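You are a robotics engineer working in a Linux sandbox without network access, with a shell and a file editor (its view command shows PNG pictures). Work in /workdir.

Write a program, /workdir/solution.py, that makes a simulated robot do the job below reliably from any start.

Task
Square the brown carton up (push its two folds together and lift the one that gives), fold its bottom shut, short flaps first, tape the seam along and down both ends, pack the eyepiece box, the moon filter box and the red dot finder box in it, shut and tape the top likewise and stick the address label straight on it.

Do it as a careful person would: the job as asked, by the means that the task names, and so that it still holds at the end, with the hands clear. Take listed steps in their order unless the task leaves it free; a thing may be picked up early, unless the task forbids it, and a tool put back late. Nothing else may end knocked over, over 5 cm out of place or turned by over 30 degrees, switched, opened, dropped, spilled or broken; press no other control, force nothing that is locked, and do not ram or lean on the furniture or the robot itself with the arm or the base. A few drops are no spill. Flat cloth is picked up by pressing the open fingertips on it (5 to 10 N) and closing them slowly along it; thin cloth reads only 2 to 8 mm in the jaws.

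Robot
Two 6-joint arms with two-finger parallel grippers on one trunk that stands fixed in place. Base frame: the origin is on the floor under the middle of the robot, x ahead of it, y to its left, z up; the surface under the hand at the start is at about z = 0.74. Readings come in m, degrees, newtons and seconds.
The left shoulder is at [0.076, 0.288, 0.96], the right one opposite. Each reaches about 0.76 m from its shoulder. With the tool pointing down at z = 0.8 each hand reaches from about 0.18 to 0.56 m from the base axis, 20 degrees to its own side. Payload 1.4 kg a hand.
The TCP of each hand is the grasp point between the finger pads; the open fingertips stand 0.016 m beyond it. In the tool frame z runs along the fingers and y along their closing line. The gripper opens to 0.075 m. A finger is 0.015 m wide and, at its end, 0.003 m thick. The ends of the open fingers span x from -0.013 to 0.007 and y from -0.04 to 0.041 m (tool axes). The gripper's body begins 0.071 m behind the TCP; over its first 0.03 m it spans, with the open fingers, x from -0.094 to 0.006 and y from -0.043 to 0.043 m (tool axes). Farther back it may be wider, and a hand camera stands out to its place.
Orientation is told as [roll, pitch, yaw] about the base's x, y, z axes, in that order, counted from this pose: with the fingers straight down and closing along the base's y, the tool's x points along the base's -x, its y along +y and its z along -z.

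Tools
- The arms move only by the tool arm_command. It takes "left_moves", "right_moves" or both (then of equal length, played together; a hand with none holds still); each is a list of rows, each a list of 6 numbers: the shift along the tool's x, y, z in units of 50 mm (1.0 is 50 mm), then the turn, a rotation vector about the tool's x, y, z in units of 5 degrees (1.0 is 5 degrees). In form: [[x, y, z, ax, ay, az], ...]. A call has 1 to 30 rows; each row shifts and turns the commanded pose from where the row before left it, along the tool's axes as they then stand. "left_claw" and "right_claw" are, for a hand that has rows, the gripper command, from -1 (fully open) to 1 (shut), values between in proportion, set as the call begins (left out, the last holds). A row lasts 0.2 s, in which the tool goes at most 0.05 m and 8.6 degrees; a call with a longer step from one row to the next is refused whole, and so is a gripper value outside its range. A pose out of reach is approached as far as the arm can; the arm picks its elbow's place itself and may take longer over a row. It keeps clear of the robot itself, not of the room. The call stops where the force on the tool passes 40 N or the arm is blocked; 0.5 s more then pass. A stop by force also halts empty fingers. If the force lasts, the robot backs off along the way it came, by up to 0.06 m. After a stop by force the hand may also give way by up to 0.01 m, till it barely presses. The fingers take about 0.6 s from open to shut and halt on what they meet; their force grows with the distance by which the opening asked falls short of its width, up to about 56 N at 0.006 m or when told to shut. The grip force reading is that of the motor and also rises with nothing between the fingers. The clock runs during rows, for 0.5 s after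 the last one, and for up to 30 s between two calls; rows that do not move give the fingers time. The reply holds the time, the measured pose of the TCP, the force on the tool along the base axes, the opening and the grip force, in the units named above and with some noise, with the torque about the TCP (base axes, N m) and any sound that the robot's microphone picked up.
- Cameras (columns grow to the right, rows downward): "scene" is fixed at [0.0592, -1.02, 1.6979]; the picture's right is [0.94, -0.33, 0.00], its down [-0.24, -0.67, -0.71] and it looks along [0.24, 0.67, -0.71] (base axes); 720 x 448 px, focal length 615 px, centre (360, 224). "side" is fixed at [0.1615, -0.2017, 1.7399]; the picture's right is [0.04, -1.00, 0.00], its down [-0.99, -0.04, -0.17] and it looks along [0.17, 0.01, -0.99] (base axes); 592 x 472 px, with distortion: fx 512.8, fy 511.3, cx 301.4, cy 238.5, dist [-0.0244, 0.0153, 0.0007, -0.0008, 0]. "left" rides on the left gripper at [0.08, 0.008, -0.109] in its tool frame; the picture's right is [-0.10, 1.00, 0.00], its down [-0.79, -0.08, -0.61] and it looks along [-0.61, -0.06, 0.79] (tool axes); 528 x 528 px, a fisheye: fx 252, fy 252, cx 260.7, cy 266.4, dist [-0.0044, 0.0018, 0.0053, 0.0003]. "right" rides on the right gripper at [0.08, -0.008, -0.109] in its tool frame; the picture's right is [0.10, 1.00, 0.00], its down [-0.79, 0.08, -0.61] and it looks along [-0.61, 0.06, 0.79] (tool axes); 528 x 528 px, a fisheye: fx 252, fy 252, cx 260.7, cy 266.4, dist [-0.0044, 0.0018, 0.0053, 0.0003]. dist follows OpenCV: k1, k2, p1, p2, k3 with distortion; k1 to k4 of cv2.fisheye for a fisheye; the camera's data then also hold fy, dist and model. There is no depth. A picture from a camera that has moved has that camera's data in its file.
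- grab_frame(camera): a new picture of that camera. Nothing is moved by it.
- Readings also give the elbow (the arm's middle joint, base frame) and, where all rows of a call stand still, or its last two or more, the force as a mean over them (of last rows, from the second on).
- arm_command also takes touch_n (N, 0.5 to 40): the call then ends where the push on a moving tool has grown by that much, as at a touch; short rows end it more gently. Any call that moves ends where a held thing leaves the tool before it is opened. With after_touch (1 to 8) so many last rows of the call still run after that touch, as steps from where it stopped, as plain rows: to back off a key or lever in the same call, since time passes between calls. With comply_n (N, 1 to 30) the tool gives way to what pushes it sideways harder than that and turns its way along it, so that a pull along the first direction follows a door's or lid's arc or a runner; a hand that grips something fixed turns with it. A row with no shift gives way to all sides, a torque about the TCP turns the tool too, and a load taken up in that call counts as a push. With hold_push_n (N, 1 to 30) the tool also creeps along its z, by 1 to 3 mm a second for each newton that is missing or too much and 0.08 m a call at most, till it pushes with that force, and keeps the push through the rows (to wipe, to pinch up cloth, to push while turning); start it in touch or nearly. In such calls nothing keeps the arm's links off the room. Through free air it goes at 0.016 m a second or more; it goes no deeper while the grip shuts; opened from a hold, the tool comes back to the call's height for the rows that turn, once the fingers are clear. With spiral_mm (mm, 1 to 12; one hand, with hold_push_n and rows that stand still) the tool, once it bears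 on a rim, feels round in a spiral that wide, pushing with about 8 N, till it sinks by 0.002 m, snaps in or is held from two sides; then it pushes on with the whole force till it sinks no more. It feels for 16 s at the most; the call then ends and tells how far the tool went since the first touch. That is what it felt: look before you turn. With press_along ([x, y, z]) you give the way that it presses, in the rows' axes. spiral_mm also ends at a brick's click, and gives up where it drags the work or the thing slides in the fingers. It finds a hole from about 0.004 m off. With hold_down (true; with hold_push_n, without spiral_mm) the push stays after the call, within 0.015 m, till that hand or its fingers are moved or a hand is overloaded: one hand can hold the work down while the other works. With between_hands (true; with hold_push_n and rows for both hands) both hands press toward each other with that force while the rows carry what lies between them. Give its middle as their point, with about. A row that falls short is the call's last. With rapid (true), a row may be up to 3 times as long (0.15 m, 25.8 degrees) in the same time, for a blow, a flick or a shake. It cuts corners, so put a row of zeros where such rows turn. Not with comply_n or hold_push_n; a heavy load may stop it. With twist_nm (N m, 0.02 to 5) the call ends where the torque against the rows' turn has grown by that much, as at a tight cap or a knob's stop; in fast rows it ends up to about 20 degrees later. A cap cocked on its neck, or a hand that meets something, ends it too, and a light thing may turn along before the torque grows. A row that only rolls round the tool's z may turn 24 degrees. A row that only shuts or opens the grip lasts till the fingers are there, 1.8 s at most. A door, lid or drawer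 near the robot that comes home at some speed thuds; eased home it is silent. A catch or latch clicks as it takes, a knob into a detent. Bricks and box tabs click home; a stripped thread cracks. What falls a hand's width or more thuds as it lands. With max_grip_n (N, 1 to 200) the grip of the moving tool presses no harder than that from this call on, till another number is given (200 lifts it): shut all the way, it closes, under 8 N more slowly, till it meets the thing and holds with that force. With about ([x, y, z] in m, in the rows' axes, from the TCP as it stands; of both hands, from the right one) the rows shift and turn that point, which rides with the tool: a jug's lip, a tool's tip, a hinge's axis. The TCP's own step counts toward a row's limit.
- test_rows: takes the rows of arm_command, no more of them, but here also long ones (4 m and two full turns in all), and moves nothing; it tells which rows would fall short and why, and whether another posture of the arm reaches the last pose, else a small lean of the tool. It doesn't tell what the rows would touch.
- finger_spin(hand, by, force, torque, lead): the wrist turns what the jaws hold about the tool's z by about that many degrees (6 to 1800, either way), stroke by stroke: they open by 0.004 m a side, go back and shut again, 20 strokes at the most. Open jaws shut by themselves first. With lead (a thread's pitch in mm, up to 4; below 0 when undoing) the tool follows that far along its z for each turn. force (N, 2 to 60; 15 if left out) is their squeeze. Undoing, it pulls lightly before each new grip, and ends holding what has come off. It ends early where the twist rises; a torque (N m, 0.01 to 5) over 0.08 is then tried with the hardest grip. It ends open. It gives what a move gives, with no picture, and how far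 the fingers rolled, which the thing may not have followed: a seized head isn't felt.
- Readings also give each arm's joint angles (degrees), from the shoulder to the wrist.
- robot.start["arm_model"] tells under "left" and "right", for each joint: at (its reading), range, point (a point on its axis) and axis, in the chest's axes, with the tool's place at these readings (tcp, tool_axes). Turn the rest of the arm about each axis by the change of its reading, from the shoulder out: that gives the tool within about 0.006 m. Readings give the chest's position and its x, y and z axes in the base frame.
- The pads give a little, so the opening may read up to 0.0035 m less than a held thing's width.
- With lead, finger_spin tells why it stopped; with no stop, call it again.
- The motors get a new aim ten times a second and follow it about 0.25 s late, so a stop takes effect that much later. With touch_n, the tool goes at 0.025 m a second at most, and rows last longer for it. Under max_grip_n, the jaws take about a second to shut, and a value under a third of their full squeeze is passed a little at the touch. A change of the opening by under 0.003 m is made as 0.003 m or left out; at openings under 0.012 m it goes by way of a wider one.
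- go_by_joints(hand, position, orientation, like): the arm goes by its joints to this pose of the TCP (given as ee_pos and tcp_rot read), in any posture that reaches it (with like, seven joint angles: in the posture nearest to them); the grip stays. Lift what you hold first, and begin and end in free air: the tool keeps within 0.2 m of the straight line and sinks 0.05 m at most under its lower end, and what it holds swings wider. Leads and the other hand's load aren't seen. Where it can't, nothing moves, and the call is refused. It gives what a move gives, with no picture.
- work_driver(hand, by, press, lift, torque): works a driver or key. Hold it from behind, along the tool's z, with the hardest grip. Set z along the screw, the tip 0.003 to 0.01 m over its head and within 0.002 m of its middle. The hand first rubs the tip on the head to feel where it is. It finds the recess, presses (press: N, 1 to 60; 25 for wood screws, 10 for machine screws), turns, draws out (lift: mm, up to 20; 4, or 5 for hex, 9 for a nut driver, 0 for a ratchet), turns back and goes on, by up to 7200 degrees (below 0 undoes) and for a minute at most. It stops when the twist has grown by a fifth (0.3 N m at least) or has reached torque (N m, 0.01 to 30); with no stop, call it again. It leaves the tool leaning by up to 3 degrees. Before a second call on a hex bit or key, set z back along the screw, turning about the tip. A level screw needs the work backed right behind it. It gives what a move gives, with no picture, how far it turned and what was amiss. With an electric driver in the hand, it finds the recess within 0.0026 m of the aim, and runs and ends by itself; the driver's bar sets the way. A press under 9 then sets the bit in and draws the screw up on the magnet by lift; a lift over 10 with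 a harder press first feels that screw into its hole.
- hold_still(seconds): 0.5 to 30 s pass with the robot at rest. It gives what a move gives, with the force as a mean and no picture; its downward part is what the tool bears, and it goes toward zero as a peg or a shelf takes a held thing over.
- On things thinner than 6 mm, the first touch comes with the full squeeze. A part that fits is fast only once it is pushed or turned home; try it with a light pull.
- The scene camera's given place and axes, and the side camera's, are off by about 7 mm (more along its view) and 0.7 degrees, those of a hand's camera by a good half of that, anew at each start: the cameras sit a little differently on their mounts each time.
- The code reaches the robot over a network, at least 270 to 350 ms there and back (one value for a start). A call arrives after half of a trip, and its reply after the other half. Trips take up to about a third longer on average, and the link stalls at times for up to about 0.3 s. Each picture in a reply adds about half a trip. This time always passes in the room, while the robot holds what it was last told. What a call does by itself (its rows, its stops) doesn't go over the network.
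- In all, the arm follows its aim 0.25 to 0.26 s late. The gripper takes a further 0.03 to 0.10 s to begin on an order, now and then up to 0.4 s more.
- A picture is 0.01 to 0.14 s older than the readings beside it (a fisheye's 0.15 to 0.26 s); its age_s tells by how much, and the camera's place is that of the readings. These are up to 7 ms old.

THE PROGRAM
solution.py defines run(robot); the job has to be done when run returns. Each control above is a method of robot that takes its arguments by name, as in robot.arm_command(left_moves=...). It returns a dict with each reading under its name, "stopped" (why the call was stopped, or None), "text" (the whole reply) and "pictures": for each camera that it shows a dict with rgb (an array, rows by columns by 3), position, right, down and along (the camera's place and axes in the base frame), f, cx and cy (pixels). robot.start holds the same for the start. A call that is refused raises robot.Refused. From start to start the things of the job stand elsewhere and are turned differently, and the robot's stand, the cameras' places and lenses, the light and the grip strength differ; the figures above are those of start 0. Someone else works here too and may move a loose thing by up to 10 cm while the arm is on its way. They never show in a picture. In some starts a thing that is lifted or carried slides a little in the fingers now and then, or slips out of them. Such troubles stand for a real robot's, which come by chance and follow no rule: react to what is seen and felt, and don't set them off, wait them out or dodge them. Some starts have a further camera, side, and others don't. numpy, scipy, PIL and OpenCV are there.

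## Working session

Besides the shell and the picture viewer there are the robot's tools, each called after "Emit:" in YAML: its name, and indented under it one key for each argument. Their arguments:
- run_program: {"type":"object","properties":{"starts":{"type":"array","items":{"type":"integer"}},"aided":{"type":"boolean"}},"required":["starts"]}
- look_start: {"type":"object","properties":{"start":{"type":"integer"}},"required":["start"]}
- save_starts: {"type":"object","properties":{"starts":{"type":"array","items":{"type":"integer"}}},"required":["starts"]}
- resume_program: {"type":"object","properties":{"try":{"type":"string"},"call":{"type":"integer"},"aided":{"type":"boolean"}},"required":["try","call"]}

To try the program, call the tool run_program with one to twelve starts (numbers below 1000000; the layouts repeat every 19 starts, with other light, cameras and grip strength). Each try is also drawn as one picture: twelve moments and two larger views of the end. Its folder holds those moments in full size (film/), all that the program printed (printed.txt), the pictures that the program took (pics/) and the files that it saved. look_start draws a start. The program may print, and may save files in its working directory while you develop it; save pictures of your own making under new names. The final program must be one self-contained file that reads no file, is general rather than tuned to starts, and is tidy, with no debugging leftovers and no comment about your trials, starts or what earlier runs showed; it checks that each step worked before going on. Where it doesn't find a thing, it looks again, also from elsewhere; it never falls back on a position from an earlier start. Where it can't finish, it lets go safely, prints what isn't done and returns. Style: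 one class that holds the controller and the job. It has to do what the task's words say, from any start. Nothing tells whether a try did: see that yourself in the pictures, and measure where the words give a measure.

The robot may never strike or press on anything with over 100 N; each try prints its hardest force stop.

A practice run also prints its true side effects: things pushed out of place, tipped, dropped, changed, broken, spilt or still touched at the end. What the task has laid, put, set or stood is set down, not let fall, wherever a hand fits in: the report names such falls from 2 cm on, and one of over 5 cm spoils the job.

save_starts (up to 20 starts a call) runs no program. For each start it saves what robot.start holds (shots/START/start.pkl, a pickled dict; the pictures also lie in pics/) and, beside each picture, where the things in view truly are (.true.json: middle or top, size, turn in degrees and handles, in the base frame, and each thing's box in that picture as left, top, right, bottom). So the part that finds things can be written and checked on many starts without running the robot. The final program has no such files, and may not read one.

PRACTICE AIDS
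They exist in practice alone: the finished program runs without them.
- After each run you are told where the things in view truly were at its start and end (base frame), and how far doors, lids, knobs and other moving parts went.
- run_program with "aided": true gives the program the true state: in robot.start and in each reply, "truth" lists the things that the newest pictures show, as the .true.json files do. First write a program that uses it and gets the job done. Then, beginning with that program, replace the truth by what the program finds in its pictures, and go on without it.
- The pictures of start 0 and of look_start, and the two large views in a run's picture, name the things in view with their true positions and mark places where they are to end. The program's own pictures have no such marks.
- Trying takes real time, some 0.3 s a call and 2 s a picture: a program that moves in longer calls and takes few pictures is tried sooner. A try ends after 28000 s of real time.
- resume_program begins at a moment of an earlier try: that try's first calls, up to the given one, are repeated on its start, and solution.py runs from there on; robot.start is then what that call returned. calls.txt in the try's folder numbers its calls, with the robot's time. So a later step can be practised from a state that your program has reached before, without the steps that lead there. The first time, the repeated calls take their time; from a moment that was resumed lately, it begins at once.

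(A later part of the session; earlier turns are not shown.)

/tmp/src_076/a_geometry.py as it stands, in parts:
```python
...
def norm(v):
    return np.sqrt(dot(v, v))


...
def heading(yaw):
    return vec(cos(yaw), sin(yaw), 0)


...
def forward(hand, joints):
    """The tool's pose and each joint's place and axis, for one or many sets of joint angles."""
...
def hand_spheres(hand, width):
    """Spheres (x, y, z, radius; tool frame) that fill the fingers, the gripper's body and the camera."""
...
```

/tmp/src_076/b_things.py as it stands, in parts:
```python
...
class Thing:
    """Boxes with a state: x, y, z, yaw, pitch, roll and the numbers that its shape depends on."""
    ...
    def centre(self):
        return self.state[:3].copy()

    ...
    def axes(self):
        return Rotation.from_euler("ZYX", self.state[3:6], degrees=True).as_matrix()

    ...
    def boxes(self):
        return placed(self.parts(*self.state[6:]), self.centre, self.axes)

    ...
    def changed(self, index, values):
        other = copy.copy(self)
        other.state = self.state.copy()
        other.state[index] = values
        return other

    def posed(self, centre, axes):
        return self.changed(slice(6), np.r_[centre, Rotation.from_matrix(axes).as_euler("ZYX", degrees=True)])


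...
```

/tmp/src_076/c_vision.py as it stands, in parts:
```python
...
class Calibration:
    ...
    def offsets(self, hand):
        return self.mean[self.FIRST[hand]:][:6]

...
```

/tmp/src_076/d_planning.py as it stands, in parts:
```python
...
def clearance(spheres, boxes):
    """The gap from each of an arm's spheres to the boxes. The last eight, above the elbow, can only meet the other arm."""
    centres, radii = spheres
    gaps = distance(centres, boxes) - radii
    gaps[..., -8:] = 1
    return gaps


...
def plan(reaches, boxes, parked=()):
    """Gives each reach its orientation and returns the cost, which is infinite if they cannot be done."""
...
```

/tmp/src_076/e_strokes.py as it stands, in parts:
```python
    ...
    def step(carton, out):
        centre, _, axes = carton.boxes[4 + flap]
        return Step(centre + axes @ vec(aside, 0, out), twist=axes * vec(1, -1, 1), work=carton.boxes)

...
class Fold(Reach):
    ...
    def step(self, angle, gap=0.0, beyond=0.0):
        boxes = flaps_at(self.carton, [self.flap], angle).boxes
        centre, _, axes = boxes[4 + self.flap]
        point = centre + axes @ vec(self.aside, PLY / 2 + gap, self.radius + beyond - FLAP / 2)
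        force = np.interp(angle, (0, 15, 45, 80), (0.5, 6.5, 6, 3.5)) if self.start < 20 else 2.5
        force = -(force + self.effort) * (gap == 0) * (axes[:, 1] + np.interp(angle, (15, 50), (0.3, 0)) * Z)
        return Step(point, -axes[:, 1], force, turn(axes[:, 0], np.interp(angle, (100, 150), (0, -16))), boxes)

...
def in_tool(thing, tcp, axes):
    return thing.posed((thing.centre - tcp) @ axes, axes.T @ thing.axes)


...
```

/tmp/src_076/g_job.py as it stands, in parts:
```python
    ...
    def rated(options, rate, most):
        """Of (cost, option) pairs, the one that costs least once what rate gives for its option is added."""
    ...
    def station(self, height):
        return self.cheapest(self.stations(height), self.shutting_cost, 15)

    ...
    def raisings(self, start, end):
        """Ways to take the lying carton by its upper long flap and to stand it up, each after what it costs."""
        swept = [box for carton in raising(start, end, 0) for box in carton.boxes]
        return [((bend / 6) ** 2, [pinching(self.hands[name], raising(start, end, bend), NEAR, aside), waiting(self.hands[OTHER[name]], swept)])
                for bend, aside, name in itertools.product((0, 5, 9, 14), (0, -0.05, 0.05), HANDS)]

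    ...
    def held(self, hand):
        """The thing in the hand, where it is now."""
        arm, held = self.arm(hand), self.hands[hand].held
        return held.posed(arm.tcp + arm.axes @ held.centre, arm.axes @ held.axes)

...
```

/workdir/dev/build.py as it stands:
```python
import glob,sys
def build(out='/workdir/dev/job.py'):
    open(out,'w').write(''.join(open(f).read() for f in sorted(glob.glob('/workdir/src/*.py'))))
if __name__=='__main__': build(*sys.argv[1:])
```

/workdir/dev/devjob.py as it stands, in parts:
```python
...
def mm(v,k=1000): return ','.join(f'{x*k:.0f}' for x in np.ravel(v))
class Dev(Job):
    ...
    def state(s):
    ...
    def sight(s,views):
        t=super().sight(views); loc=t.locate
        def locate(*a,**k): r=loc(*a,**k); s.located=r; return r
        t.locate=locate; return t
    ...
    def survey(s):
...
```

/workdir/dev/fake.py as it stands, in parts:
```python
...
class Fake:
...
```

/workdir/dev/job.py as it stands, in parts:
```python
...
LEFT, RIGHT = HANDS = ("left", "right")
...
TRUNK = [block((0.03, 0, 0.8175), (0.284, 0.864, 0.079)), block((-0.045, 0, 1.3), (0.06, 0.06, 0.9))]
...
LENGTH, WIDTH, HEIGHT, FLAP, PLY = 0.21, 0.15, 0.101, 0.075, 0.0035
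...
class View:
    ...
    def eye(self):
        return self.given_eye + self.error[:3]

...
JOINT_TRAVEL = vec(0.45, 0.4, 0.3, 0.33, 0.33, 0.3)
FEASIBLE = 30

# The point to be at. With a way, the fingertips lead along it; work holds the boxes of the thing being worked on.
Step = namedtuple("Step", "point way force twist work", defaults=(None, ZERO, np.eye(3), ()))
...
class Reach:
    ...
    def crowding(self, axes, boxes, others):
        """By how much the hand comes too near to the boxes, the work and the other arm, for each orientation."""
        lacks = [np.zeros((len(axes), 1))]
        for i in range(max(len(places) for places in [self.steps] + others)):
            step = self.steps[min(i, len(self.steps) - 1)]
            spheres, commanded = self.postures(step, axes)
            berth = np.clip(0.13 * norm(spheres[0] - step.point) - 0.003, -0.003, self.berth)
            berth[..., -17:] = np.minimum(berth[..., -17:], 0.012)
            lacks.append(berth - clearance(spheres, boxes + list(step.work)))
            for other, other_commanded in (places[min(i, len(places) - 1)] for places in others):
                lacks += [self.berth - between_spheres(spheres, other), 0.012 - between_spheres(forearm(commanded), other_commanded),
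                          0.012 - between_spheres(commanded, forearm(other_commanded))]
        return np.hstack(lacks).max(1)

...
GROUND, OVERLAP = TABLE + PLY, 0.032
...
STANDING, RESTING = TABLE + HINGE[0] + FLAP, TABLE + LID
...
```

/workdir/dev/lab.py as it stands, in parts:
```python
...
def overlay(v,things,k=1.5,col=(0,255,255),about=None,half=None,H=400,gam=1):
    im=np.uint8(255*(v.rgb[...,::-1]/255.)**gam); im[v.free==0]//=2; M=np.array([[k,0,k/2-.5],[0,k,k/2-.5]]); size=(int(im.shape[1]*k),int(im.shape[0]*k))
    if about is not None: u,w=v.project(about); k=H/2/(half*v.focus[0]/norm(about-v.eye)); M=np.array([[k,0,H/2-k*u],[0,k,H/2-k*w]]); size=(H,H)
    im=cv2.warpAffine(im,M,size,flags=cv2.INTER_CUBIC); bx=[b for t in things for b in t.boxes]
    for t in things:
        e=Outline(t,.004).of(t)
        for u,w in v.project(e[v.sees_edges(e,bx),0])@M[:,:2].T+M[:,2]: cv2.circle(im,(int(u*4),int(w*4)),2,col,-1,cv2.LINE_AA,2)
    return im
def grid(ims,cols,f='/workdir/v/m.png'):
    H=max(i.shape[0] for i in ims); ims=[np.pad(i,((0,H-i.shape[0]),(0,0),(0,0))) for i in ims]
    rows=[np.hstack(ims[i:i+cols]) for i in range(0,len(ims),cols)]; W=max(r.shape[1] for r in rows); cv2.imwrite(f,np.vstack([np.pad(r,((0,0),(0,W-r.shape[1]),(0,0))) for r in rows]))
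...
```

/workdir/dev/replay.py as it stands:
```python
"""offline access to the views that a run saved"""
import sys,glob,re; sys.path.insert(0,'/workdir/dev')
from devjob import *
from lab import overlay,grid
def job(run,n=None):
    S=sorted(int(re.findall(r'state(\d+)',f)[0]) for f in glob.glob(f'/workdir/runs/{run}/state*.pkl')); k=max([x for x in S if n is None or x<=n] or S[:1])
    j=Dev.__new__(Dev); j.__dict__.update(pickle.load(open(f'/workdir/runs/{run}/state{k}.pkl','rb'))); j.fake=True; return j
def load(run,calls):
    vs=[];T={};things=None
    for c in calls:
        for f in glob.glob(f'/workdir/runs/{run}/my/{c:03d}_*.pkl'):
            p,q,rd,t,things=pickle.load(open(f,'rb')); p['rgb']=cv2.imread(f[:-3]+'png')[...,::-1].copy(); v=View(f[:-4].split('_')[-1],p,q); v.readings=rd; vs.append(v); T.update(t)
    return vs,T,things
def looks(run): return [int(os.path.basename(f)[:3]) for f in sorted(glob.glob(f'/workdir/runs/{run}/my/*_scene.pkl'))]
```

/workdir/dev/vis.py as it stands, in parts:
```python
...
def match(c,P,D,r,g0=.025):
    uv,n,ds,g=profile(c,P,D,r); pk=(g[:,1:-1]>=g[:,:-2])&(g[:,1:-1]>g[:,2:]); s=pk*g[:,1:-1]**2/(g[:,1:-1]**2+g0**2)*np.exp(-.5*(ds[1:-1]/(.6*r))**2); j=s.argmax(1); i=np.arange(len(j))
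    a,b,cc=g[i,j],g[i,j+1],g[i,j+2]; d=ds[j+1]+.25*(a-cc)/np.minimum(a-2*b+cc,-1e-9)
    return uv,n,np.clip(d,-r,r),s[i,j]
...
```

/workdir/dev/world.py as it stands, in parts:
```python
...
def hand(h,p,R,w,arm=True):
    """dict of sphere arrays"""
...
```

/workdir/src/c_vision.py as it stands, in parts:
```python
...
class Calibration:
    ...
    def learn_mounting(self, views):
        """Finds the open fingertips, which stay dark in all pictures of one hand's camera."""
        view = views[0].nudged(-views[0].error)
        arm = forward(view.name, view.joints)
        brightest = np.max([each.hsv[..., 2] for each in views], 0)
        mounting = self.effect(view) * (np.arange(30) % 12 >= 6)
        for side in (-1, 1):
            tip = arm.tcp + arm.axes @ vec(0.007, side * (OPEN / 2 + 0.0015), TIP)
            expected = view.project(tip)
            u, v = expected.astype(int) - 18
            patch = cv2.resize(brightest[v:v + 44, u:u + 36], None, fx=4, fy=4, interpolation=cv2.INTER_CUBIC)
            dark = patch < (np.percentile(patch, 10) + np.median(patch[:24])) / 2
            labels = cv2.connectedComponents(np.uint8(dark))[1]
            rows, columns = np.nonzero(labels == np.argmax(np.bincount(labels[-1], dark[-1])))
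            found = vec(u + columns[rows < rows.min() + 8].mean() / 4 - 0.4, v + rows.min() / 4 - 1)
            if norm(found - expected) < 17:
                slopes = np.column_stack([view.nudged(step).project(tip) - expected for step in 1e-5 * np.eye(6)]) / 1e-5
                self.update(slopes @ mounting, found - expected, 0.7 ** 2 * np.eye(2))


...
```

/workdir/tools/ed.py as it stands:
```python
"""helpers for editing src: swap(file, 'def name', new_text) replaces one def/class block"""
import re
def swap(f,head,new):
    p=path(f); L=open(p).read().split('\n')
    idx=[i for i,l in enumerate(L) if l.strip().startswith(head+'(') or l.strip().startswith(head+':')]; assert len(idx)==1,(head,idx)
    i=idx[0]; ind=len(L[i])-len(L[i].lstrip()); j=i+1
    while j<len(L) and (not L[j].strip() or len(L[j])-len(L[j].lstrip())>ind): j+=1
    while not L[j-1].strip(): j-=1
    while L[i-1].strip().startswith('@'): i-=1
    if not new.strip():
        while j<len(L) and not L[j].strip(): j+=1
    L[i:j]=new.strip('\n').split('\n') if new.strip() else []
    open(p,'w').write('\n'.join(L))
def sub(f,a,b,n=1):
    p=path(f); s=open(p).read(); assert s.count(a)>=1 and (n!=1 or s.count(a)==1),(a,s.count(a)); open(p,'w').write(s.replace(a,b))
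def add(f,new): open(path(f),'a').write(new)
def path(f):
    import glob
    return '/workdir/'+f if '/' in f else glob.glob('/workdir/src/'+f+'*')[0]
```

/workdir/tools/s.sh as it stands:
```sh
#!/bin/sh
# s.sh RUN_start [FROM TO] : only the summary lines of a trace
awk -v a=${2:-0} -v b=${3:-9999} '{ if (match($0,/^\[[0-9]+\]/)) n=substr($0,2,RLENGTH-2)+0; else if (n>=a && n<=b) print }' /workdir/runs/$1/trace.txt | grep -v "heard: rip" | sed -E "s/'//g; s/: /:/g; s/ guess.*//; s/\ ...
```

View /workdir/v/m.png

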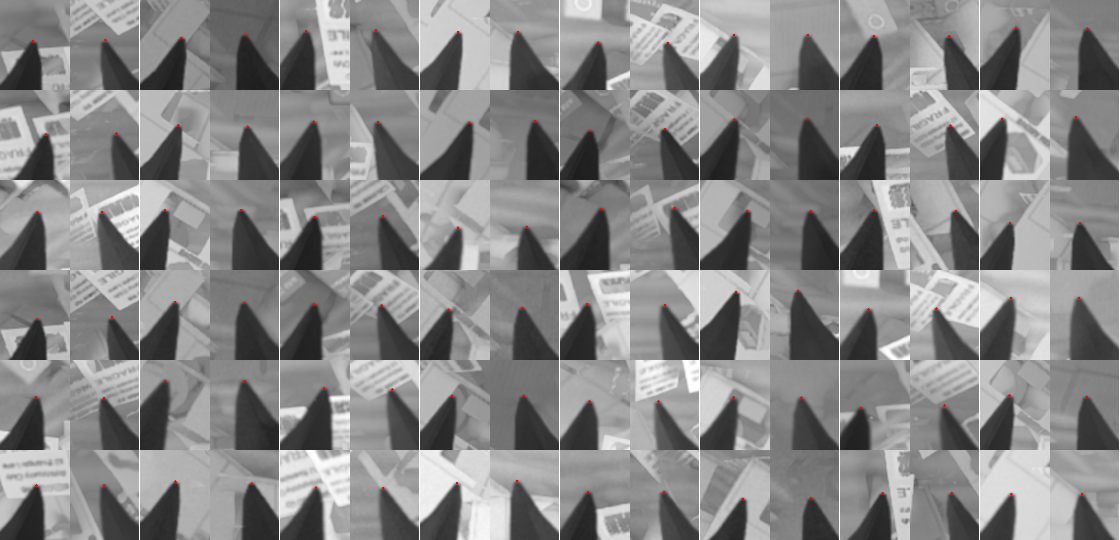

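```bash
cd /workdir; python - <<'E'
import sys; sys.path.insert(0,'tools')
from ed import *
sub('c','''            u, v = expected.astype(int) - 18
            patch = cv2.resize(brightest[v:v + 44, u:u + 36], None, fx=4, fy=4, interpolation=cv2.INTER_CUBIC)
            dark = patch < (np.percentile(patch, 10) + np.median(patch[:24])) / 2
''','''            u, v = expected.astype(int) - 28
            patch = cv2.resize(brightest[v:v + 72, u:u + 56], None, fx=4, fy=4, interpolation=cv2.INTER_CUBIC)
            dark = patch < (np.percentile(patch, 5) + np.percentile(patch[:80], 15)) / 2
''')
sub('c','v + rows.min() / 4 - 1)','v + rows.min() / 4 - 1.2)')
sub('c','if norm(found - expected) < 17:','if norm(found - expected) < 24:')
E
python dev/build.py; grep -B1 "left the tool" runs/0[5-7]*/trace.txt | grep -v "^--" | grep -v "left the tool" | cut -c6-210
```

```text
063_start4/trace.txt-[286] 554 take |l 382,191,849 e-5,3,-8 F-2,1,-1 w32 |r 329,-398,1029 e1,3,-5 F0,1,0 w0 held -7,3,53 red d=408,190,769,-98,0
071_start1/trace.txt-[153] 281 bend |l 509,-163,981 e-21,-17,-34 F-1,2,-1 w30 |r 397,-261,942 e11,9,-28 F0,0,-1 w0 
071_start2/trace.txt-[69] 162 bend |l 362,-95,942 e7,-15,-65 F-0,-0,-2 w30 |r 484,-227,932 e-6,15,-22 F2,-0,1 w0 C=370,-183,867,-22,90 W=53
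074_start1/trace.txt-[179] 332 bend |l 484,-185,977 e-21,-22,-36 F0,0,0 w30 |r 367,-259,935 e10,12,-26 F0,-0,1 w0 
075_start118/trace.txt-[295] 804 travel |l 329,-69,1027 e2,0,-7 F0,0,-1 w46 |r 446,-496,837 e4,-1,4 F1,-1,0 w0 held -28,66,72 hd -25,77,69 C=342,-193,866,-52,90 G=505,-473,769,81,0
075_start124/trace.txt-[161] 360 bend |l 458,-93,916 e-21,-20,-21 F-1,2,0 w0 |r 345,-192,990 e11,20,-34 F-1,0,2 w30 fB=10
076_start127/trace.txt-[99] 347 bend |l 368,-114,986 e12,-12,-37 F-1,2,0 w29 |r 513,-279,947 e-10,15,-21 F-1,0,-1 w0 C=379,-231,866,-45,90 rB=2 lB=11
076_start127/trace.txt-[540] 1181 take |l 442,251,852 e-2,4,-10 F-1,0,-0 w8 |r 330,-401,1031 e0,1,-3 F-0,0,-0 w0 held 7,-2,56 eyepi=440,250,771,-151,0
```

```bash
cd /workdir; for r in 076_start130 076_start132; do echo $r; tools/s.sh $r 0 999 200 | grep -v "^ [0-9]* \(park\|take\|put\|press\|hover\|bend\)" | awk '/taped|stayed False|stowed|let go|lineup|stopped|==|swing to|label/' | cut -c1-120; done; cat runs/076_start130/printed.txt | head -20
```

```text
076_start130
== 16 0 t=15 
== 47 1 t=109 
== 63 2 t=171 
== 113 3 t=263 
== 147 4 t=317 
 swing to 400,-180,866 y125
 lineup 204 sc65,26 seen -28,-12,-1 turn 2,1,-1 true 2,-9,3
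 lineup 222 sc52,55 seen 3,-6,-1 turn 0,-1,1 true 2,-10,4
 taped 77,79,64,67,68,65,62,40,51,50
== 253 5 t=527 
 swing to 490,-180,818 y-70
== 274 6 t=582 
== 287 7 t=622 
 stowed 315 eye sc73 seen 3,-23 true 3,-24 z26 y-1 t0
== 315 8 t=665 
 stayed False 323 moon sc56 at 407,294,762 y80 err -11,-49,0 y0.4 aim 8,47 y-0
 stowed 323 moo sc56 seen 3,-23 true 319,-264 z21 y-45 t0
 let go at 323
 stowed 358 moo sc61 seen -51,-41 true -53,-42 z20 y-1 t0
== 358 9 t=734 
 stowed 384 red sc47 seen -4,-44 true -1,-16 z68 y-1 t0
== 384 10 t=773 
== 384 11 t=773 
== 430 12 t=862 
== 459 13 t=910 
 lineup 479 sc67,57 seen 0,3,-3 turn 1,-1,1 true 1,3,2
 lineup 495 sc57,65 seen 0,2,-0 turn -0,-1,0 true 1,4,3
 taped 74,68,69,74,75,70,69,51,51,56
== 526 14 t=1029 
== 552 15 t=1072 
== 583 16 t=1138 
 label sc0.91 skew -0.7 at 8,-23,53 true skew -1.0 z844,846
== 587 17 t=1141 
== 588 18 t=1145 
076_start132
== 16 0 t=15 
== 56 1 t=126 
== 74 2 t=188 
== 130 3 t=283 
== 163 4 t=335 
 > stopped in row 1 (right hand):the force on the tool passed its limit at 40 N (the readings are from after the stop); 
 lineup 205 sc58,40 seen -29,9,-4 turn 1,-1,-1 true -2,10,-2
 lineup 222 sc55,38 seen 17,2,1 turn 0,-1,2 true -1,11,3
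 taped 75,75,77,78,69,67,52,62,62,59
== 254 5 t=496 
 swing to 490,-140,818 y-80
== 275 6 t=555 
== 289 7 t=597 
 stowed 319 eye sc39 seen -0,-27 true 5,-34 z26 y-3 t0
== 319 8 t=641 
 stowed 351 moo sc9 seen -0,-27 true -55,-49 z20 y0 t0
 let go at 351
 stowed 369 moo sc12 seen -51,-40 true -55,-49 z20 y0 t0
== 369 9 t=710 
 stowed 396 red sc78 seen -7,-19 true -0,-20 z68 y0 t0
== 396 10 t=751 
== 396 11 t=751 
== 450 12 t=841 
== 485 13 t=894 
 lineup 506 sc58,25 seen -11,1,2 turn 1,-1,-1 true 2,9,2
 lineup 523 sc56,25 seen 12,-10,-1 turn -0,-1,-0 true 2,8,4
 taped 81,73,63,57,60,65,71,59,62,47
== 554 14 t=1022 
== 579 15 t=1059 
== 613 16 t=1123 
 label sc0.81 skew -1.4 at 7,-26,53 true skew -2.0 z845,845
== 617 17 t=1126 
== 618 18 t=1130 
Trying to pack the moon filter box: the moon filter box is no longer where it was.
   at 323
  label sc0.91 skew -0.7 at 8,-23,53 true skew -1.0 z844,846
stage 18 calls 588 cpu 157 wall 1317
```

```bash
cd /workdir; cat > /tmp/a5.py <<'E'
import sys; sys.path.insert(0,'/workdir/dev')
from replay import *
ims=[]
for run,n in [(a.split(':')[0],int(a.split(':')[1])) for a in sys.argv[1:]]:
    j=job(run,n); vs,T,things=load(run,[n-1,n]); j.things=things; hand,q=vs[0].readings[RIGHT]; hold=j.hands[RIGHT]
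    arm=forward(RIGHT,q+j.calibration.offsets(RIGHT)); H=hold.held; held=H.posed(arm.tcp+arm.axes@H.centre,arm.axes@H.axes)
    roller, spread = held.centre + held.axes @ ROLLER, vec(0.012, 0.012, 0.008, 3, 3, 3)
    gun = Thing(partial(placed, held.boxes, -roller, np.eye(3)), roller, colour="red")
    s=j.sight(vs)
    carton = s.locate([j.carton], (0.014, 0.014, 0), others=gun.boxes)[0]
    g = s.locate([gun], (0.03, 0.03, 0), spread, carton.boxes)[0]
    (carton, g), sc = s.fit([carton, g], [ON_TABLE, spread], reaches=(3, 2, 2),keep=True)
    print(run,n,sc,mm((g.centre-roller)@carton.axes))
    ims.append(overlay(s.views[0],[g,carton],about=roller+.03*Z,half=.12,H=440,gam=.7))
    ims.append(overlay(s.views[1],[g,carton],about=roller+.03*Z,half=.12,H=440,gam=.7))
grid(ims[::2]+ims[1::2],len(ims)//2)
E
python /tmp/a5.py 076_start132:506 076_start132:523 076_start127:361
```

```text
076_start132 506 [np.float64(0.5810370362002143), np.float64(0.24782851156514543)] -11,2,2
076_start132 523 [np.float64(0.5556344066818227), np.float64(0.2467286583744495)] 14,-10,-1
076_start127 361 [np.float64(0.38607692421390666), np.float64(0.4615879197686313)] 4,-11,2
```

View /workdir/v/m.png

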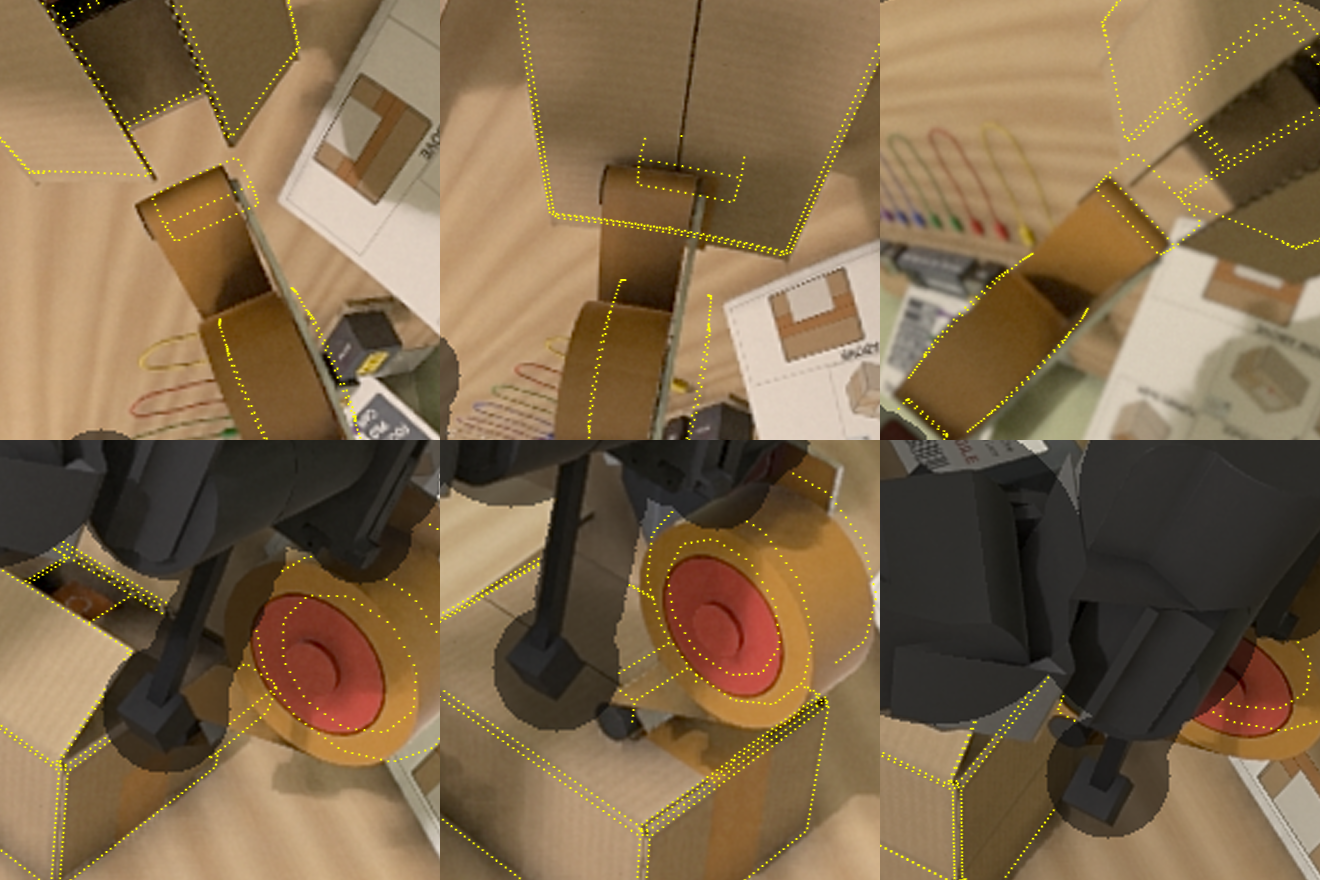

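```bash
cd /workdir; cat > /tmp/lu.py <<'E'
import sys; sys.path.insert(0,'/workdir/dev')
from replay import *
def cases():
    for d in sorted(glob.glob('/workdir/runs/07[1-9]_start*')+glob.glob('/workdir/runs/08*_start*')):
        if not os.path.exists(d+'/trace.txt'): continue
        for l in open(d+'/trace.txt'):
            m=re.match(r'  lineup (\d+) .* true (\S+)',l)
            if m and os.path.exists(f'{d}/my/{int(m[1]):03d}_scene.pkl'): yield os.path.basename(d),int(m[1]),vec(*map(float,m[2].split(',')))
def setup(run,n):
    j=job(run,n); vs,T,things=load(run,[n-1,n]); j.things=things; hand,q=vs[0].readings[RIGHT]; hold=j.hands[RIGHT]
    arm=forward(RIGHT,q+j.calibration.offsets(RIGHT)); H=hold.held or in_tool(Thing(gun_parts,ZERO),*TAPING_GRIP); held=H.posed(arm.tcp+arm.axes@H.centre,arm.axes@H.axes)
    return j,j.sight(vs),held
E
cat > /tmp/a6.py <<'E'
from lu import *
C=list(cases()); C=C[int(sys.argv[1])::2]; R=[]
for run,n,true in C:
    j,s,held=setup(run,n); roller, spread = held.centre + held.axes @ ROLLER, vec(0.012, 0.012, 0.008, 3, 3, 3); across=heading(j.carton.yaw+90); row=[]
    c0 = s.locate([j.carton], (0.014, 0.014, 0), others=held.boxes)[0]
    for colour,span,count in (('red',.03,3),(None,.03,3),(None,.021,5)):
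        gun = Thing(partial(placed, held.boxes, -roller, np.eye(3)), roller, colour=colour)
        g = s.locate([gun], (span, span, 0), spread, c0.boxes,count)[0]
        (carton, g), sc = s.fit([c0, g], [ON_TABLE, spread], reaches=(3, 2, 2))
        e=(g.centre-carton.centre)@carton.axes-(roller-j.carton.centre)@j.carton.axes
        row+=[*(e*1000-true)[:2],sc[1]*100]
    R.append((run,n,row,true[1],sc[0]))
pickle.dump(R,open(f'/tmp/a6_{sys.argv[1]}.pkl','wb'))
E
cd /tmp; (python a6.py 0 & python a6.py 1; wait); python - <<'E'
import pickle,numpy as np
R=sorted(pickle.load(open('/tmp/a6_0.pkl','rb'))+pickle.load(open('/tmp/a6_1.pkl','rb')))
A=np.array([r[2] for r in R]); print(len(R),'true sd',np.std([r[3] for r in R]))
for k in range(0,A.shape[1],3): print('along rms',np.sqrt((A[:,k]**2).mean()).round(1),'across mean',A[:,k+1].mean().round(1),'rms',np.sqrt((A[:,k+1]**2).mean()).round(1),'n>6',(abs(A[:,k+1])>6).sum(),'score',A[:,k+2].mean().round(),A[:,k+2].min().round())
for r in R:
    if abs(np.array(r[2])[1::3]).max()>6: print(r[0],r[1],np.round(r[2]).astype(int),r[3],round(r[4],2))
E
```

```text
89 true sd 20.772919938038992
along rms 17.7 across mean -4.0 rms 22.4 n>6 36 score 42.0 21.0
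along rms 4.5 across mean 1.9 rms 21.3 n>6 3 score 60.0 26.0
along rms 5.3 across mean 1.6 rms 20.0 n>6 6 score 60.0 29.0
072_start0 198 [ 19 -28  28   1  -2  62   1  -2  62] 9.0 0.61
072_start17 196 [ 16 -29  23  -2   4  62  -2   4  62] -1.0 0.51
072_start17 247 [-17  -6  38   2  -2  59   2  -2  55] -2.0 0.48
072_start17 263 [ 25 -14  25   3   0  59   3   0  59] 5.0 0.49
072_start17 575 [ 15 -25  26  -2   3  64  -2   3  64] 2.0 0.6
074_start0 478 [ -5 -16  29  -1  -2  63  -1  -2  64] 9.0 0.47
074_start0 493 [  2 -14  25   0   2  63   0   2  63] 6.0 0.55
074_start1 268 [ 14 -10  22   1   3  66   1   3  66] 10.0 0.6
074_start1 483 [  5 -18  21  -3   2  72  -3   2  73] 11.0 0.56
074_start12 184 [  0 -10  38  -2   0  66  -2   0  66] 3.0 0.64
074_start12 202 [ -2 -10  41  -1  -1  63  -1  -1  63] 2.0 0.59
074_start2 194 [ 15 -11  25  -3   6  60  -3   6  60] 7.0 0.53
074_start2 210 [21 -8 25 -3  2 69 -4  2 70] 9.0 0.52
074_start2 467 [ 21 -23  26   0  -1  57   2  -1  55] 10.0 0.44
074_start7 264 [ 3 -7 53 12 -8 53 19 -9 50] 8.0 0.47
074_start8 189 [  3 -14  25   2   2  68   2   2  68] 17.0 0.55
074_start8 206 [-13 -10  30  -5   5  70  -8   5  69] 11.0 0.59
074_start8 453 [ 16 -25  23   3  -2  53   2   2  56] 17.0 0.59
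074_start8 469 [  0 -20  28  -5   3  71  -5   3  70] 16.0 0.6
074_start8 538 [ 13 -28  24  -2   0  68  -2   0  69] 17.0 0.56
075_start117 213 [ 3 -7 47 -4 -1 63 -4 -1 63] 5.0 0.56
075_start117 470 [ 4 -6 38 -2 -1 52 -2 -1 52] 9.0 0.57
075_start118 192 [33 -8 46 -3 -3 51 -2 -5 52] 1.0 0.61
075_start118 280 [ 62 188  33  15 199  26  -1 186  29] -184.0 0.53
075_start118 351 [-8 -8 46 -1 -5 51  1 -6 49] 4.0 0.55
075_start118 368 [  4 -17  25   1  -4  50   3  -6  49] 12.0 0.54
075_start118 429 [ 9 -6 49  1 -6 55 26 -6 55] 2.0 0.54
075_start119 448 [ 21 -24  21  -2  -2  66  -2  -2  66] 9.0 0.62
075_start119 464 [30 -7 49 -7  1 67 -4  1 69] 6.0 0.58
075_start121 227 [ 15 -19  27  -4   1  63  -5   0  63] 7.0 0.53
075_start121 299 [11 -6 51  6 -5 44  2 -3 52] 7.0 0.5
075_start124 242 [ 22 -13  26   1   0  62   1  -1  61] -1.0 0.56
076_start127 361 [  3 -15  46   6 -16  50   3 -15  46] 4.0 0.39
076_start127 443 [ 3 -6 51  0 -5 50  0 -5 50] 5.0 0.45
076_start132 222 [17 -9 38 -3  1 69 -3  1 68] 11.0 0.56
076_start132 506 [-13  -8  25  -1   2  63  -1   2  61] 9.0 0.59
076_start132 523 [ 10 -18  25  -3   1  67   2   0  56] 8.0 0.56
```

```bash
cd /workdir; python - <<'E'
import pickle,numpy as np
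R=sorted(pickle.load(open('/tmp/a6_0.pkl','rb'))+pickle.load(open('/tmp/a6_1.pkl','rb')))
print(np.sort([round(r[2][5]) for r in R])[:14], np.sort([round(r[4]*100) for r in R])[:8])
E
for r in 125 128; do tools/s.sh 076_start$r 0 85 150 | cut -c1-125; done; tools/s.sh 076_start129 0 100 150 | cut -c1-125; python - <<'E'
import sys; sys.path.insert(0,'/workdir/dev')
from devjob import *
L=pickle.load(open('/workdir/dev/layouts.pkl','rb'))
for n in range(19):
    t=L[n]; print(n,' '.join(f'{k[:3]} {mm(t[k].centre[:2])} y{t[k].yaw:.0f}' for k in('carton','gun','board','feeder')),'edge',mm(t['sign'].centre[0]-.385),'signy',mm(t['sign'].centre[1]))
E
```

```text
[26 37 44 47 50 50 50 51 51 52 52 53 53 53] [38 39 40 41 44 44 45 45]
 survey eye 1,1 y-0 gun -5,5 y-0 fee 1,-1 y0 car -0,1 sign 699,-187
== 16 0 t=15 
 16 drag l1.0/t18a120c44 r0.4/t9a-90c-90
 track 23 sc58 at 420,-154,746 y-92 err -1,-0,-0 y-0.0 W2/2 fl 0,0,0,0 {}
 23 push_f l3.6/t30a81c178 r5.2/t6a-92c178
 track 35 sc53 at 419,-206,806 y-91 err -2,-2,-1 y-0.7 W56/57 fl 0,0,0,0 {}
 35 overbe l0.3/t54a90c180 r2.6/t0a-180c-103
 track 45 sc55 at 422,-165,818 y-91 err -0,-0,-0 y-0.7 W87/88 fl 0,0,0,0 {}
== 45 1 t=109 
 45 stand_ l4.7/t42a-0c-0 r0.4/t27a110c-108
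 > left hand out of reach, approached as far as the arm can:row 21 (row 21:the arm would meet the robots body; short by 0.008
 > stopped in row 21 (left hand):the arm was blocked (arm near the robots body); the commanded pose is now the measured one
 > left hand out of reach, approached as far as the arm can:row 1 (row 1:the arm would meet the robots body; short by 0.004 m
 > left hand out of reach, approached as far as the arm can:row 1 (row 1:the arm would meet the robots body; short by 0.014 m
 let go at 49
 track 56 sc56 at 423,-164,818 y-91 err 1,1,-0 y-0.6 W88/88 fl 0,0,0,0 {}
 56 stand_ l2.1/t42a-0c-0 r0.4/t27a110c-92
 > left hand out of reach, approached as far as the arm can:row 8 (row 8:the arm would meet the robots body; short by 0.025 m
 > left hand out of reach, approached as far as the arm can:row 1 (row 1:the arm would meet the robots body; short by 0.019 m
 > left hand out of reach, approached as far as the arm can:row 1 (row 1:the arm would meet the robots body; short by 0.02 m 
 let go at 59
 track 66 sc62 at 423,-164,818 y-90 err 1,1,-0 y-0.4 W88/88 fl 0,0,0,0 {}
 66 stand_ l2.2/t42a-0c-0 r0.3/t27a-170c-103
 > left hand out of reach, approached as far as the arm can:row 7 (row 7:the arm would meet the robots body; short by 0.006 m
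 > left hand out of reach, approached as far as the arm can:row 1 (row 1:the arm would meet the robots body; short by 0.023 m
 > left hand out of reach, approached as far as the arm can:row 1 (row 1:the arm would meet the robots body; short by 0.023 m
 let go at 69
 track 76 sc62 at 423,-163,818 y-90 err 1,1,-0 y-0.3 W88/88 fl 0,0,0,0 {}
 76 stand_ l2.2/t42a-0c-0 r0.3/t27a-170c-103
 > left hand out of reach, approached as far as the arm can:row 7 (row 7:the arm would meet the robots body; short by 0.007 m
 > left hand out of reach, approached as far as the arm can:row 1 (row 1:the arm would meet the robots body; short by 0.023 m
 > left hand out of reach, approached as far as the arm can:row 1 (row 1:the arm would meet the robots body; short by 0.024 m
 let go at 79
 track 86 sc61 at 423,-163,818 y-90 err 1,1,-0 y-0.3 W88/88 fl 0,0,0,0 {}
 86 stand_ l2.2/t42a-0c-0 r0.3/t27a-170c-103
 survey eye 3,-1 y-0 gun -1,1 y-0 fee 2,-2 y-0 car 0,1 sign 545,-141
== 16 0 t=14 
 16 drag l0.6/t18a90c59 r0.4/t18a-30c-91
 track 24 sc59 at 318,-172,746 y-98 err 2,1,-0 y-0.5 W2/2 fl 0,0,0,0 {}
 24 push_f l2.9/t30a76c172 r2.0/t6a-98c172
 track 36 sc53 at 314,-217,806 y-98 err 1,3,-2 y-0.7 W57/59 fl 0,0,0,0 {}
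 36 overbe l0.4/t54a90c180 r2.3/t0a-180c-110
 track 46 sc59 at 322,-184,818 y-97 err -1,-2,-0 y0.2 W88/88 fl 0,0,0,0 {}
== 46 1 t=98 
 46 stand_ l3.6/t49a-0c-0 r0.7/t27a130c-122
 > left hand out of reach, approached as far as the arm can:row 1 (row 1:the arm would meet the robots body; short by 0.006 m
 > left hand out of reach, approached as far as the arm can:row 1 (row 1:the arm would meet the robots body; short by 0.009 m
 > left hand out of reach, approached as far as the arm can:row 1 (row 1:the arm would meet the robots body; short by 0.008 m
 > left hand out of reach, approached as far as the arm can:row 1 (row 1:the arm would meet the robots body; short by 0.008 m
 > left hand out of reach, approached as far as the arm can:row 1 (row 1:the arm would meet the robots body; short by 0.008 m
 track 66 sc18,54 at 341,-188,818 y-99 err 1,-0,-0 y-0.4 W86/85 fl 0,0,0,0 {}
 let go at 66
 track 71 sc60 at 341,-188,818 y-99 err 1,-1,-0 y-0.2 W85/85 fl 0,0,0,0 {}
 71 stand_ l6.2/t28a-0c-0 r1.0/t36a113c-77
 > left hand out of reach, approached as far as the arm can:row 17 (row 17:the arm would meet the robots body; short by 0.004
 > left hand out of reach, approached as far as the arm can:row 1 (row 1:the arm would meet the robots body; short by 0.005 m
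 > left hand out of reach, approached as far as the arm can:row 1 (row 1:the arm would meet the robots body; short by 0.006 m
 let go at 74
 > the left forearm leant on something, up to 5 N
 track 81 sc49,47 at 341,-193,818 y-101 err 2,-3,0 y-1.7 W85/83 fl 0,0,0,0 {}
 81 stand_ l3.6/t28a-0c-0 r1.1/t36a145c-159
 > left hand out of reach, approached as far as the arm can:row 3 (row 3:the arm would meet the robots body; short by 0.008 m
 > left hand out of reach, approached as far as the arm can:row 1 (row 1:the arm would meet the robots body; short by 0.009 m
 survey eye -5,-0 y1 gun -7,6 y-4 fee -5,-2 y-1 car -7,1 sign 543,-202
== 16 0 t=16 
 16 drag l0.8/t18a60c44 r0.4/t18a-30c-106
 track 23 sc53 at 291,-244,746 y-95 err -4,-1,-0 y0.7 W2/2 fl 0,0,0,0 {}
 23 drag l0.3/t18a120c74 r0.3/t9a-30c-105
 track 31 sc50 at 285,-241,746 y-99 err -3,-1,-0 y-0.9 W2/2 fl 0,0,0,0 {}
 31 drag l0.2/t18a120c74 r0.3/t9a-30c-105
 track 39 sc52 at 280,-240,746 y-98 err -8,-0,-0 y1.2 W2/2 fl 0,0,0,0 {}
 39 push_f l26.3/t34a57c172 r4.0/t7a-64c172
 track 48 sc57 at 288,-203,748 y-100 err -7,-5,1 y-0.5 W3/2 fl 0,0,0,0 {}
 48 drag l0.1/t9a90c165 r0.3/t9a-30c-105
 track 55 sc58 at 286,-233,748 y-101 err -3,-4,1 y-0.2 W3/2 fl 0,0,0,0 {}
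 55 push_f l5.5/t31a65c169 r1.7/t7a-68c169
 track 66 sc60 at 298,-215,748 y-99 err -5,-5,1 y0.7 W3/2 fl 0,0,0,0 {}
 66 drag l0.2/t18a120c151 r0.3/t9a-30c-105
 track 73 sc55 at 282,-238,748 y-102 err -4,-4,1 y0.3 W3/2 fl 0,0,0,0 {}
 73 push_f l5.4/t31a65c168 r2.4/t7a-68c168
 track 84 sc56 at 294,-216,749 y-101 err -5,-3,1 y-0.1 W4/3 fl 0,0,0,0 {}
 let go at 84
 track 89 sc55 at 294,-216,749 y-101 err -5,-3,1 y0.4 W4/3 fl 0,0,0,0 {}
 89 drag l0.3/t18a120c120 r0.3/t9a-30c-105
 track 96 sc55 at 281,-240,749 y-101 err -4,-5,3 y-0.2 W4/2 fl 0,0,0,0 {}
 96 push_f l12.0/t30a79c169 r8.1/t7a-68c169
0 car 357,-268 y-67 gun 403,-501 y-4 boa 352,61 y-128 fee 515,108 y-92 edge 223 signy -255
1 car 426,-282 y-77 gun 527,-507 y-6 boa 451,83 y121 fee 626,132 y-101 edge 315 signy -172
2 car 366,-119 y-88 gun 390,-428 y-5 boa 358,176 y168 fee 543,246 y-101 edge 205 signy -100
3 car 390,-145 y-90 gun 407,-392 y-1 boa 325,185 y93 fee 514,210 y-90 edge 224 signy -98
4 car 440,-195 y-90 gun 460,-439 y0 boa 428,256 y-99 fee 564,160 y-90 edge 263 signy -136
5 car 429,-223 y-72 gun 458,-504 y6 boa 416,180 y122 fee 590,117 y-75 edge 270 signy -200
6 car 390,-245 y-90 gun 408,-488 y-0 boa 316,88 y167 fee 514,110 y-90 edge 210 signy -187
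7 car 516,-171 y-75 gun 561,-511 y-1 boa 449,228 y-101 fee 611,138 y-60 edge 372 signy -160
8 car 440,-245 y-90 gun 456,-488 y-6 boa 358,209 y-180 fee 564,110 y-90 edge 256 signy -193
9 car 398,-224 y-79 gun 437,-472 y-3 boa 401,184 y-53 fee 596,121 y-103 edge 255 signy -170
10 car 492,-219 y-97 gun 473,-481 y-6 boa 355,103 y-86 fee 564,110 y-90 edge 273 signy -185
11 car 521,-152 y-94 gun 510,-440 y0 boa 426,203 y156 fee 611,180 y-111 edge 315 signy -120
12 car 387,-180 y-74 gun 451,-406 y-4 boa 441,215 y-84 fee 587,248 y-96 edge 265 signy -84
13 car 440,-245 y-90 gun 461,-487 y0 boa 393,213 y-148 fee 564,110 y-90 edge 267 signy -184
14 car 340,-195 y-90 gun 355,-434 y-6 boa 306,165 y178 fee 464,160 y-90 edge 155 signy -139
15 car 296,-247 y-90 gun 358,-502 y7 boa 295,59 y77 fee 464,139 y-77 edge 170 signy -201
16 car 433,-185 y-84 gun 455,-418 y-7 boa 413,295 y-100 fee 566,200 y-81 edge 263 signy -115
17 car 390,-245 y-90 gun 407,-491 y0 boa 331,108 y-153 fee 514,110 y-90 edge 223 signy -185
18 car 361,-206 y-64 gun 394,-478 y1 boa 326,206 y39 fee 493,209 y-94 edge 205 signy -150
```

```bash
cd /workdir; cat /tmp/q5.py | head -40; python - <<'E'
import sys; sys.path.insert(0,'tools')
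from ed import *
sub('d','''            lacks.append(berth - clearance(spheres, boxes + list(step.work)))
''','''            lacks += [berth - clearance(spheres, boxes + list(step.work)), 0.02 - clearance(commanded, TRUNK)[..., :GRIPPER]]
''')
sub('d','''FEASIBLE = 30
''','''FEASIBLE = 30
GRIPPER = 68  # So many of an arm's spheres are the gripper, which the robot keeps wide of its trunk.
''')
sub('g','''gun = Thing(partial(placed, held.boxes, -roller, np.eye(3)), roller, colour="red")''','''gun = Thing(partial(placed, held.boxes, -roller, np.eye(3)), roller)''')
E
python dev/build.py; cat > /tmp/b1.py <<'E'
import sys; sys.path.insert(0,'/workdir/dev')
from fake import *; from devjob import *
n=int(sys.argv[1]); j=Dev(Fake(n)); j.survey(); print(len(hand_spheres(LEFT,0.04)))
st=j.station(STANDING); print('station',mm(st.centre),st.yaw)
for yaw in(-100,-90,-75):
  print('yaw',yaw)
  for y in(-.12,-.18,-.24):
    o=f'y{y}'
    for x in np.arange(.32,.5,.03):
        start=Thing(carton_parts,(x,y,GROUND+WIDTH/2),yaw,0,90,[88]+[0]*8); j.carton=start
        end=start.changed(slice(6),st.state[:6]).changed(3,st.yaw-180)
        c,way=j.rated(j.raisings(start,end),lambda way: plan(way,j.boxes('carton','sign')),25)
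        o+=f' {x:.2f}:{c:4.1f}'+(f'{way[0].hand.name[0]}' if way else ' ')
    print(o,flush=True)
E
cd /tmp; (python b1.py 11 > o1 & python b1.py 15 > o2; wait); cat o1 o2
```

```text
import sys; sys.path.insert(0,'/workdir/dev')
from replay import *
rows=pickle.load(open('/tmp/rows.pkl','rb')); cal=Calibration()
def nm(n,i):
    if i<52: return 'fing'
    if i<68: return 'body'
    if i<71: return 'motor'
    if i<n: return 'cam'
    return (['head0','head1','wrist0','wrist1']+['fore%d'%k for k in range(7)]+['elb']*2+['up%d'%k for k in range(6)]+['base0','base1'])[i-n]
out=[]
for run,n,h,q,aim,w,meet in rows:
    if not np.isfinite(q).all(): continue
    H=Hand(h,cal,round(w,2)); C,R=H.spheres(q); k=len(H.tool)
    D=norm(C[:k+4,None]-C[-8:])-R[:k+4,None]-R[-8:]; i,j=np.unravel_index(D.argmin(),D.shape)
    T=distance(C[:-8],TRUNK)-R[:-8]
    out.append((meet,D.min(),nm(k,i),nm(k,len(C)-8+j),T.min(),nm(k,T.argmin()),run,n,h[0],mm(np.degrees(q),1),C[i]))
last=None
for o in out:
    if o[0] and (last is None or (o[6],o[8])!=(last[6],last[8]) or o[7]>last[7]+4): print('MEET own',mm(o[1]),*o[2:4],'trunk',mm(o[4]),*o[5:10],mm(o[10]))
    if o[0]: last=o
bad={(o[6],o[7]+d) for o in out if o[0] for d in range(-1,12)}
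ok=[o for o in out if (o[6],o[7]) not in bad]
seen=set()
for o in sorted(ok,key=lambda o:o[1])[:400]:
    if (o[6],o[7]//15) not in seen and len(seen)<14: seen.add((o[6],o[7]//15)); print('ok own',mm(o[1]),*o[2:4],'trunk',mm(o[4]),*o[5:10],mm(o[10]))
seen=set()
for o in sorted(ok,key=lambda o:o[4])[:400]:
    if (o[6],o[7]//15) not in seen and len(seen)<6: seen.add((o[6],o[7]//15)); print('ok own',mm(o[1]),*o[2:4],'trunk',mm(o[4]),*o[5:10])
print()
def near(o):
    r=[x for x in rows if x[0]==o[6] and x[1]==o[7] and x[2][0]==o[8]][0]; H=Hand(r[2],cal,round(r[5],2)); C,R=H.spheres(r[3]); T=distance(C[:-8],TRUNK)-R[:-8]; k=len(H.tool); S={}
    for i in np.argsort(T)[::-1]:
        if T[i]<.035: S[nm(k,i)]=f'{mm(T[i])}@{mm(C[i])}r{mm(R[i])}'
    return S
last=None
for o in out:
    if o[0] and o[4]<.03 and (last is None or (o[6],o[8])!=(last[6],last[8]) or o[7]>last[7]+4): print('M',o[6:9],near(o))
    if o[0]: last=o
seen=set()
for o in sorted(ok,key=lambda o:o[4])[:1500]:
78
station 440,-120,866 133.0
yaw -100
y-0.12 0.32: 7.0l 0.35: 5.5l 0.38: 5.5l 0.41: 5.1l 0.44: 4.7l 0.47: 4.0l
y-0.18 0.32: 6.7l 0.35: 5.5l 0.38: 4.5l 0.41: 2.3l 0.44: 2.3l 0.47: 1.9l
y-0.24 0.32: 6.2l 0.35: 5.5l 0.38: 3.8l 0.41: 2.3l 0.44: 2.3l 0.47: 0.7l
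yaw -90
y-0.12 0.32: 8.6l 0.35: 5.5l 0.38: 5.5l 0.41: 2.5l 0.44: 2.3l 0.47: 2.6l
y-0.18 0.32: 8.6l 0.35: 5.5l 0.38: 5.8l 0.41: 2.4l 0.44: 2.3l 0.47: 0.7l
y-0.24 0.32: 8.6l 0.35: 5.5l 0.38: 5.8l 0.41: 2.4l 0.44: 2.3l 0.47: 0.7l
yaw -75
y-0.12 0.32:10.2l 0.35: 6.1l 0.38: 5.5l 0.41: 2.4l 0.44: 2.3l 0.47: 0.7l
y-0.18 0.32:12.5l 0.35: 8.1l 0.38: 5.5l 0.41: 3.0l 0.44: 2.3l 0.47: 0.7l
y-0.24 0.32: inf  0.35:24.8l 0.38:11.2l 0.41: 3.7l 0.44: 2.3l 0.47: 0.7l
78
station 380,-195,866 125.0
yaw -100
y-0.12 0.32: 7.6l 0.35: 6.4l 0.38: 6.2l 0.41: 5.9l 0.44: 5.6l 0.47: 5.6l
y-0.18 0.32: 7.0l 0.35: 5.5l 0.38: 4.7l 0.41: 3.0l 0.44: 2.7l 0.47: 2.4l
y-0.24 0.32: 6.2l 0.35: 5.5l 0.38: 3.8l 0.41: 2.3l 0.44: 2.3l 0.47: 0.7l
yaw -90
y-0.12 0.32: 8.6l 0.35: 5.5l 0.38: 5.5l 0.41: 3.3l 0.44: 3.2l 0.47: 2.9l
y-0.18 0.32: 8.6l 0.35: 5.5l 0.38: 5.8l 0.41: 2.4l 0.44: 2.3l 0.47: 0.9l
y-0.24 0.32: 8.6l 0.35: 5.5l 0.38: 5.8l 0.41: 2.4l 0.44: 2.3l 0.47: 0.7l
yaw -75
y-0.12 0.32:10.2l 0.35: 6.1l 0.38: 5.5l 0.41: 2.4l 0.44: 2.3l 0.47: 0.7l
y-0.18 0.32:12.5l 0.35: 8.1l 0.38: 5.5l 0.41: 3.0l 0.44: 2.3l 0.47: 0.7l
y-0.24 0.32: inf  0.35:24.8l 0.38:11.2l 0.41: 3.7l 0.44: 2.3l 0.47: 0.7l
```

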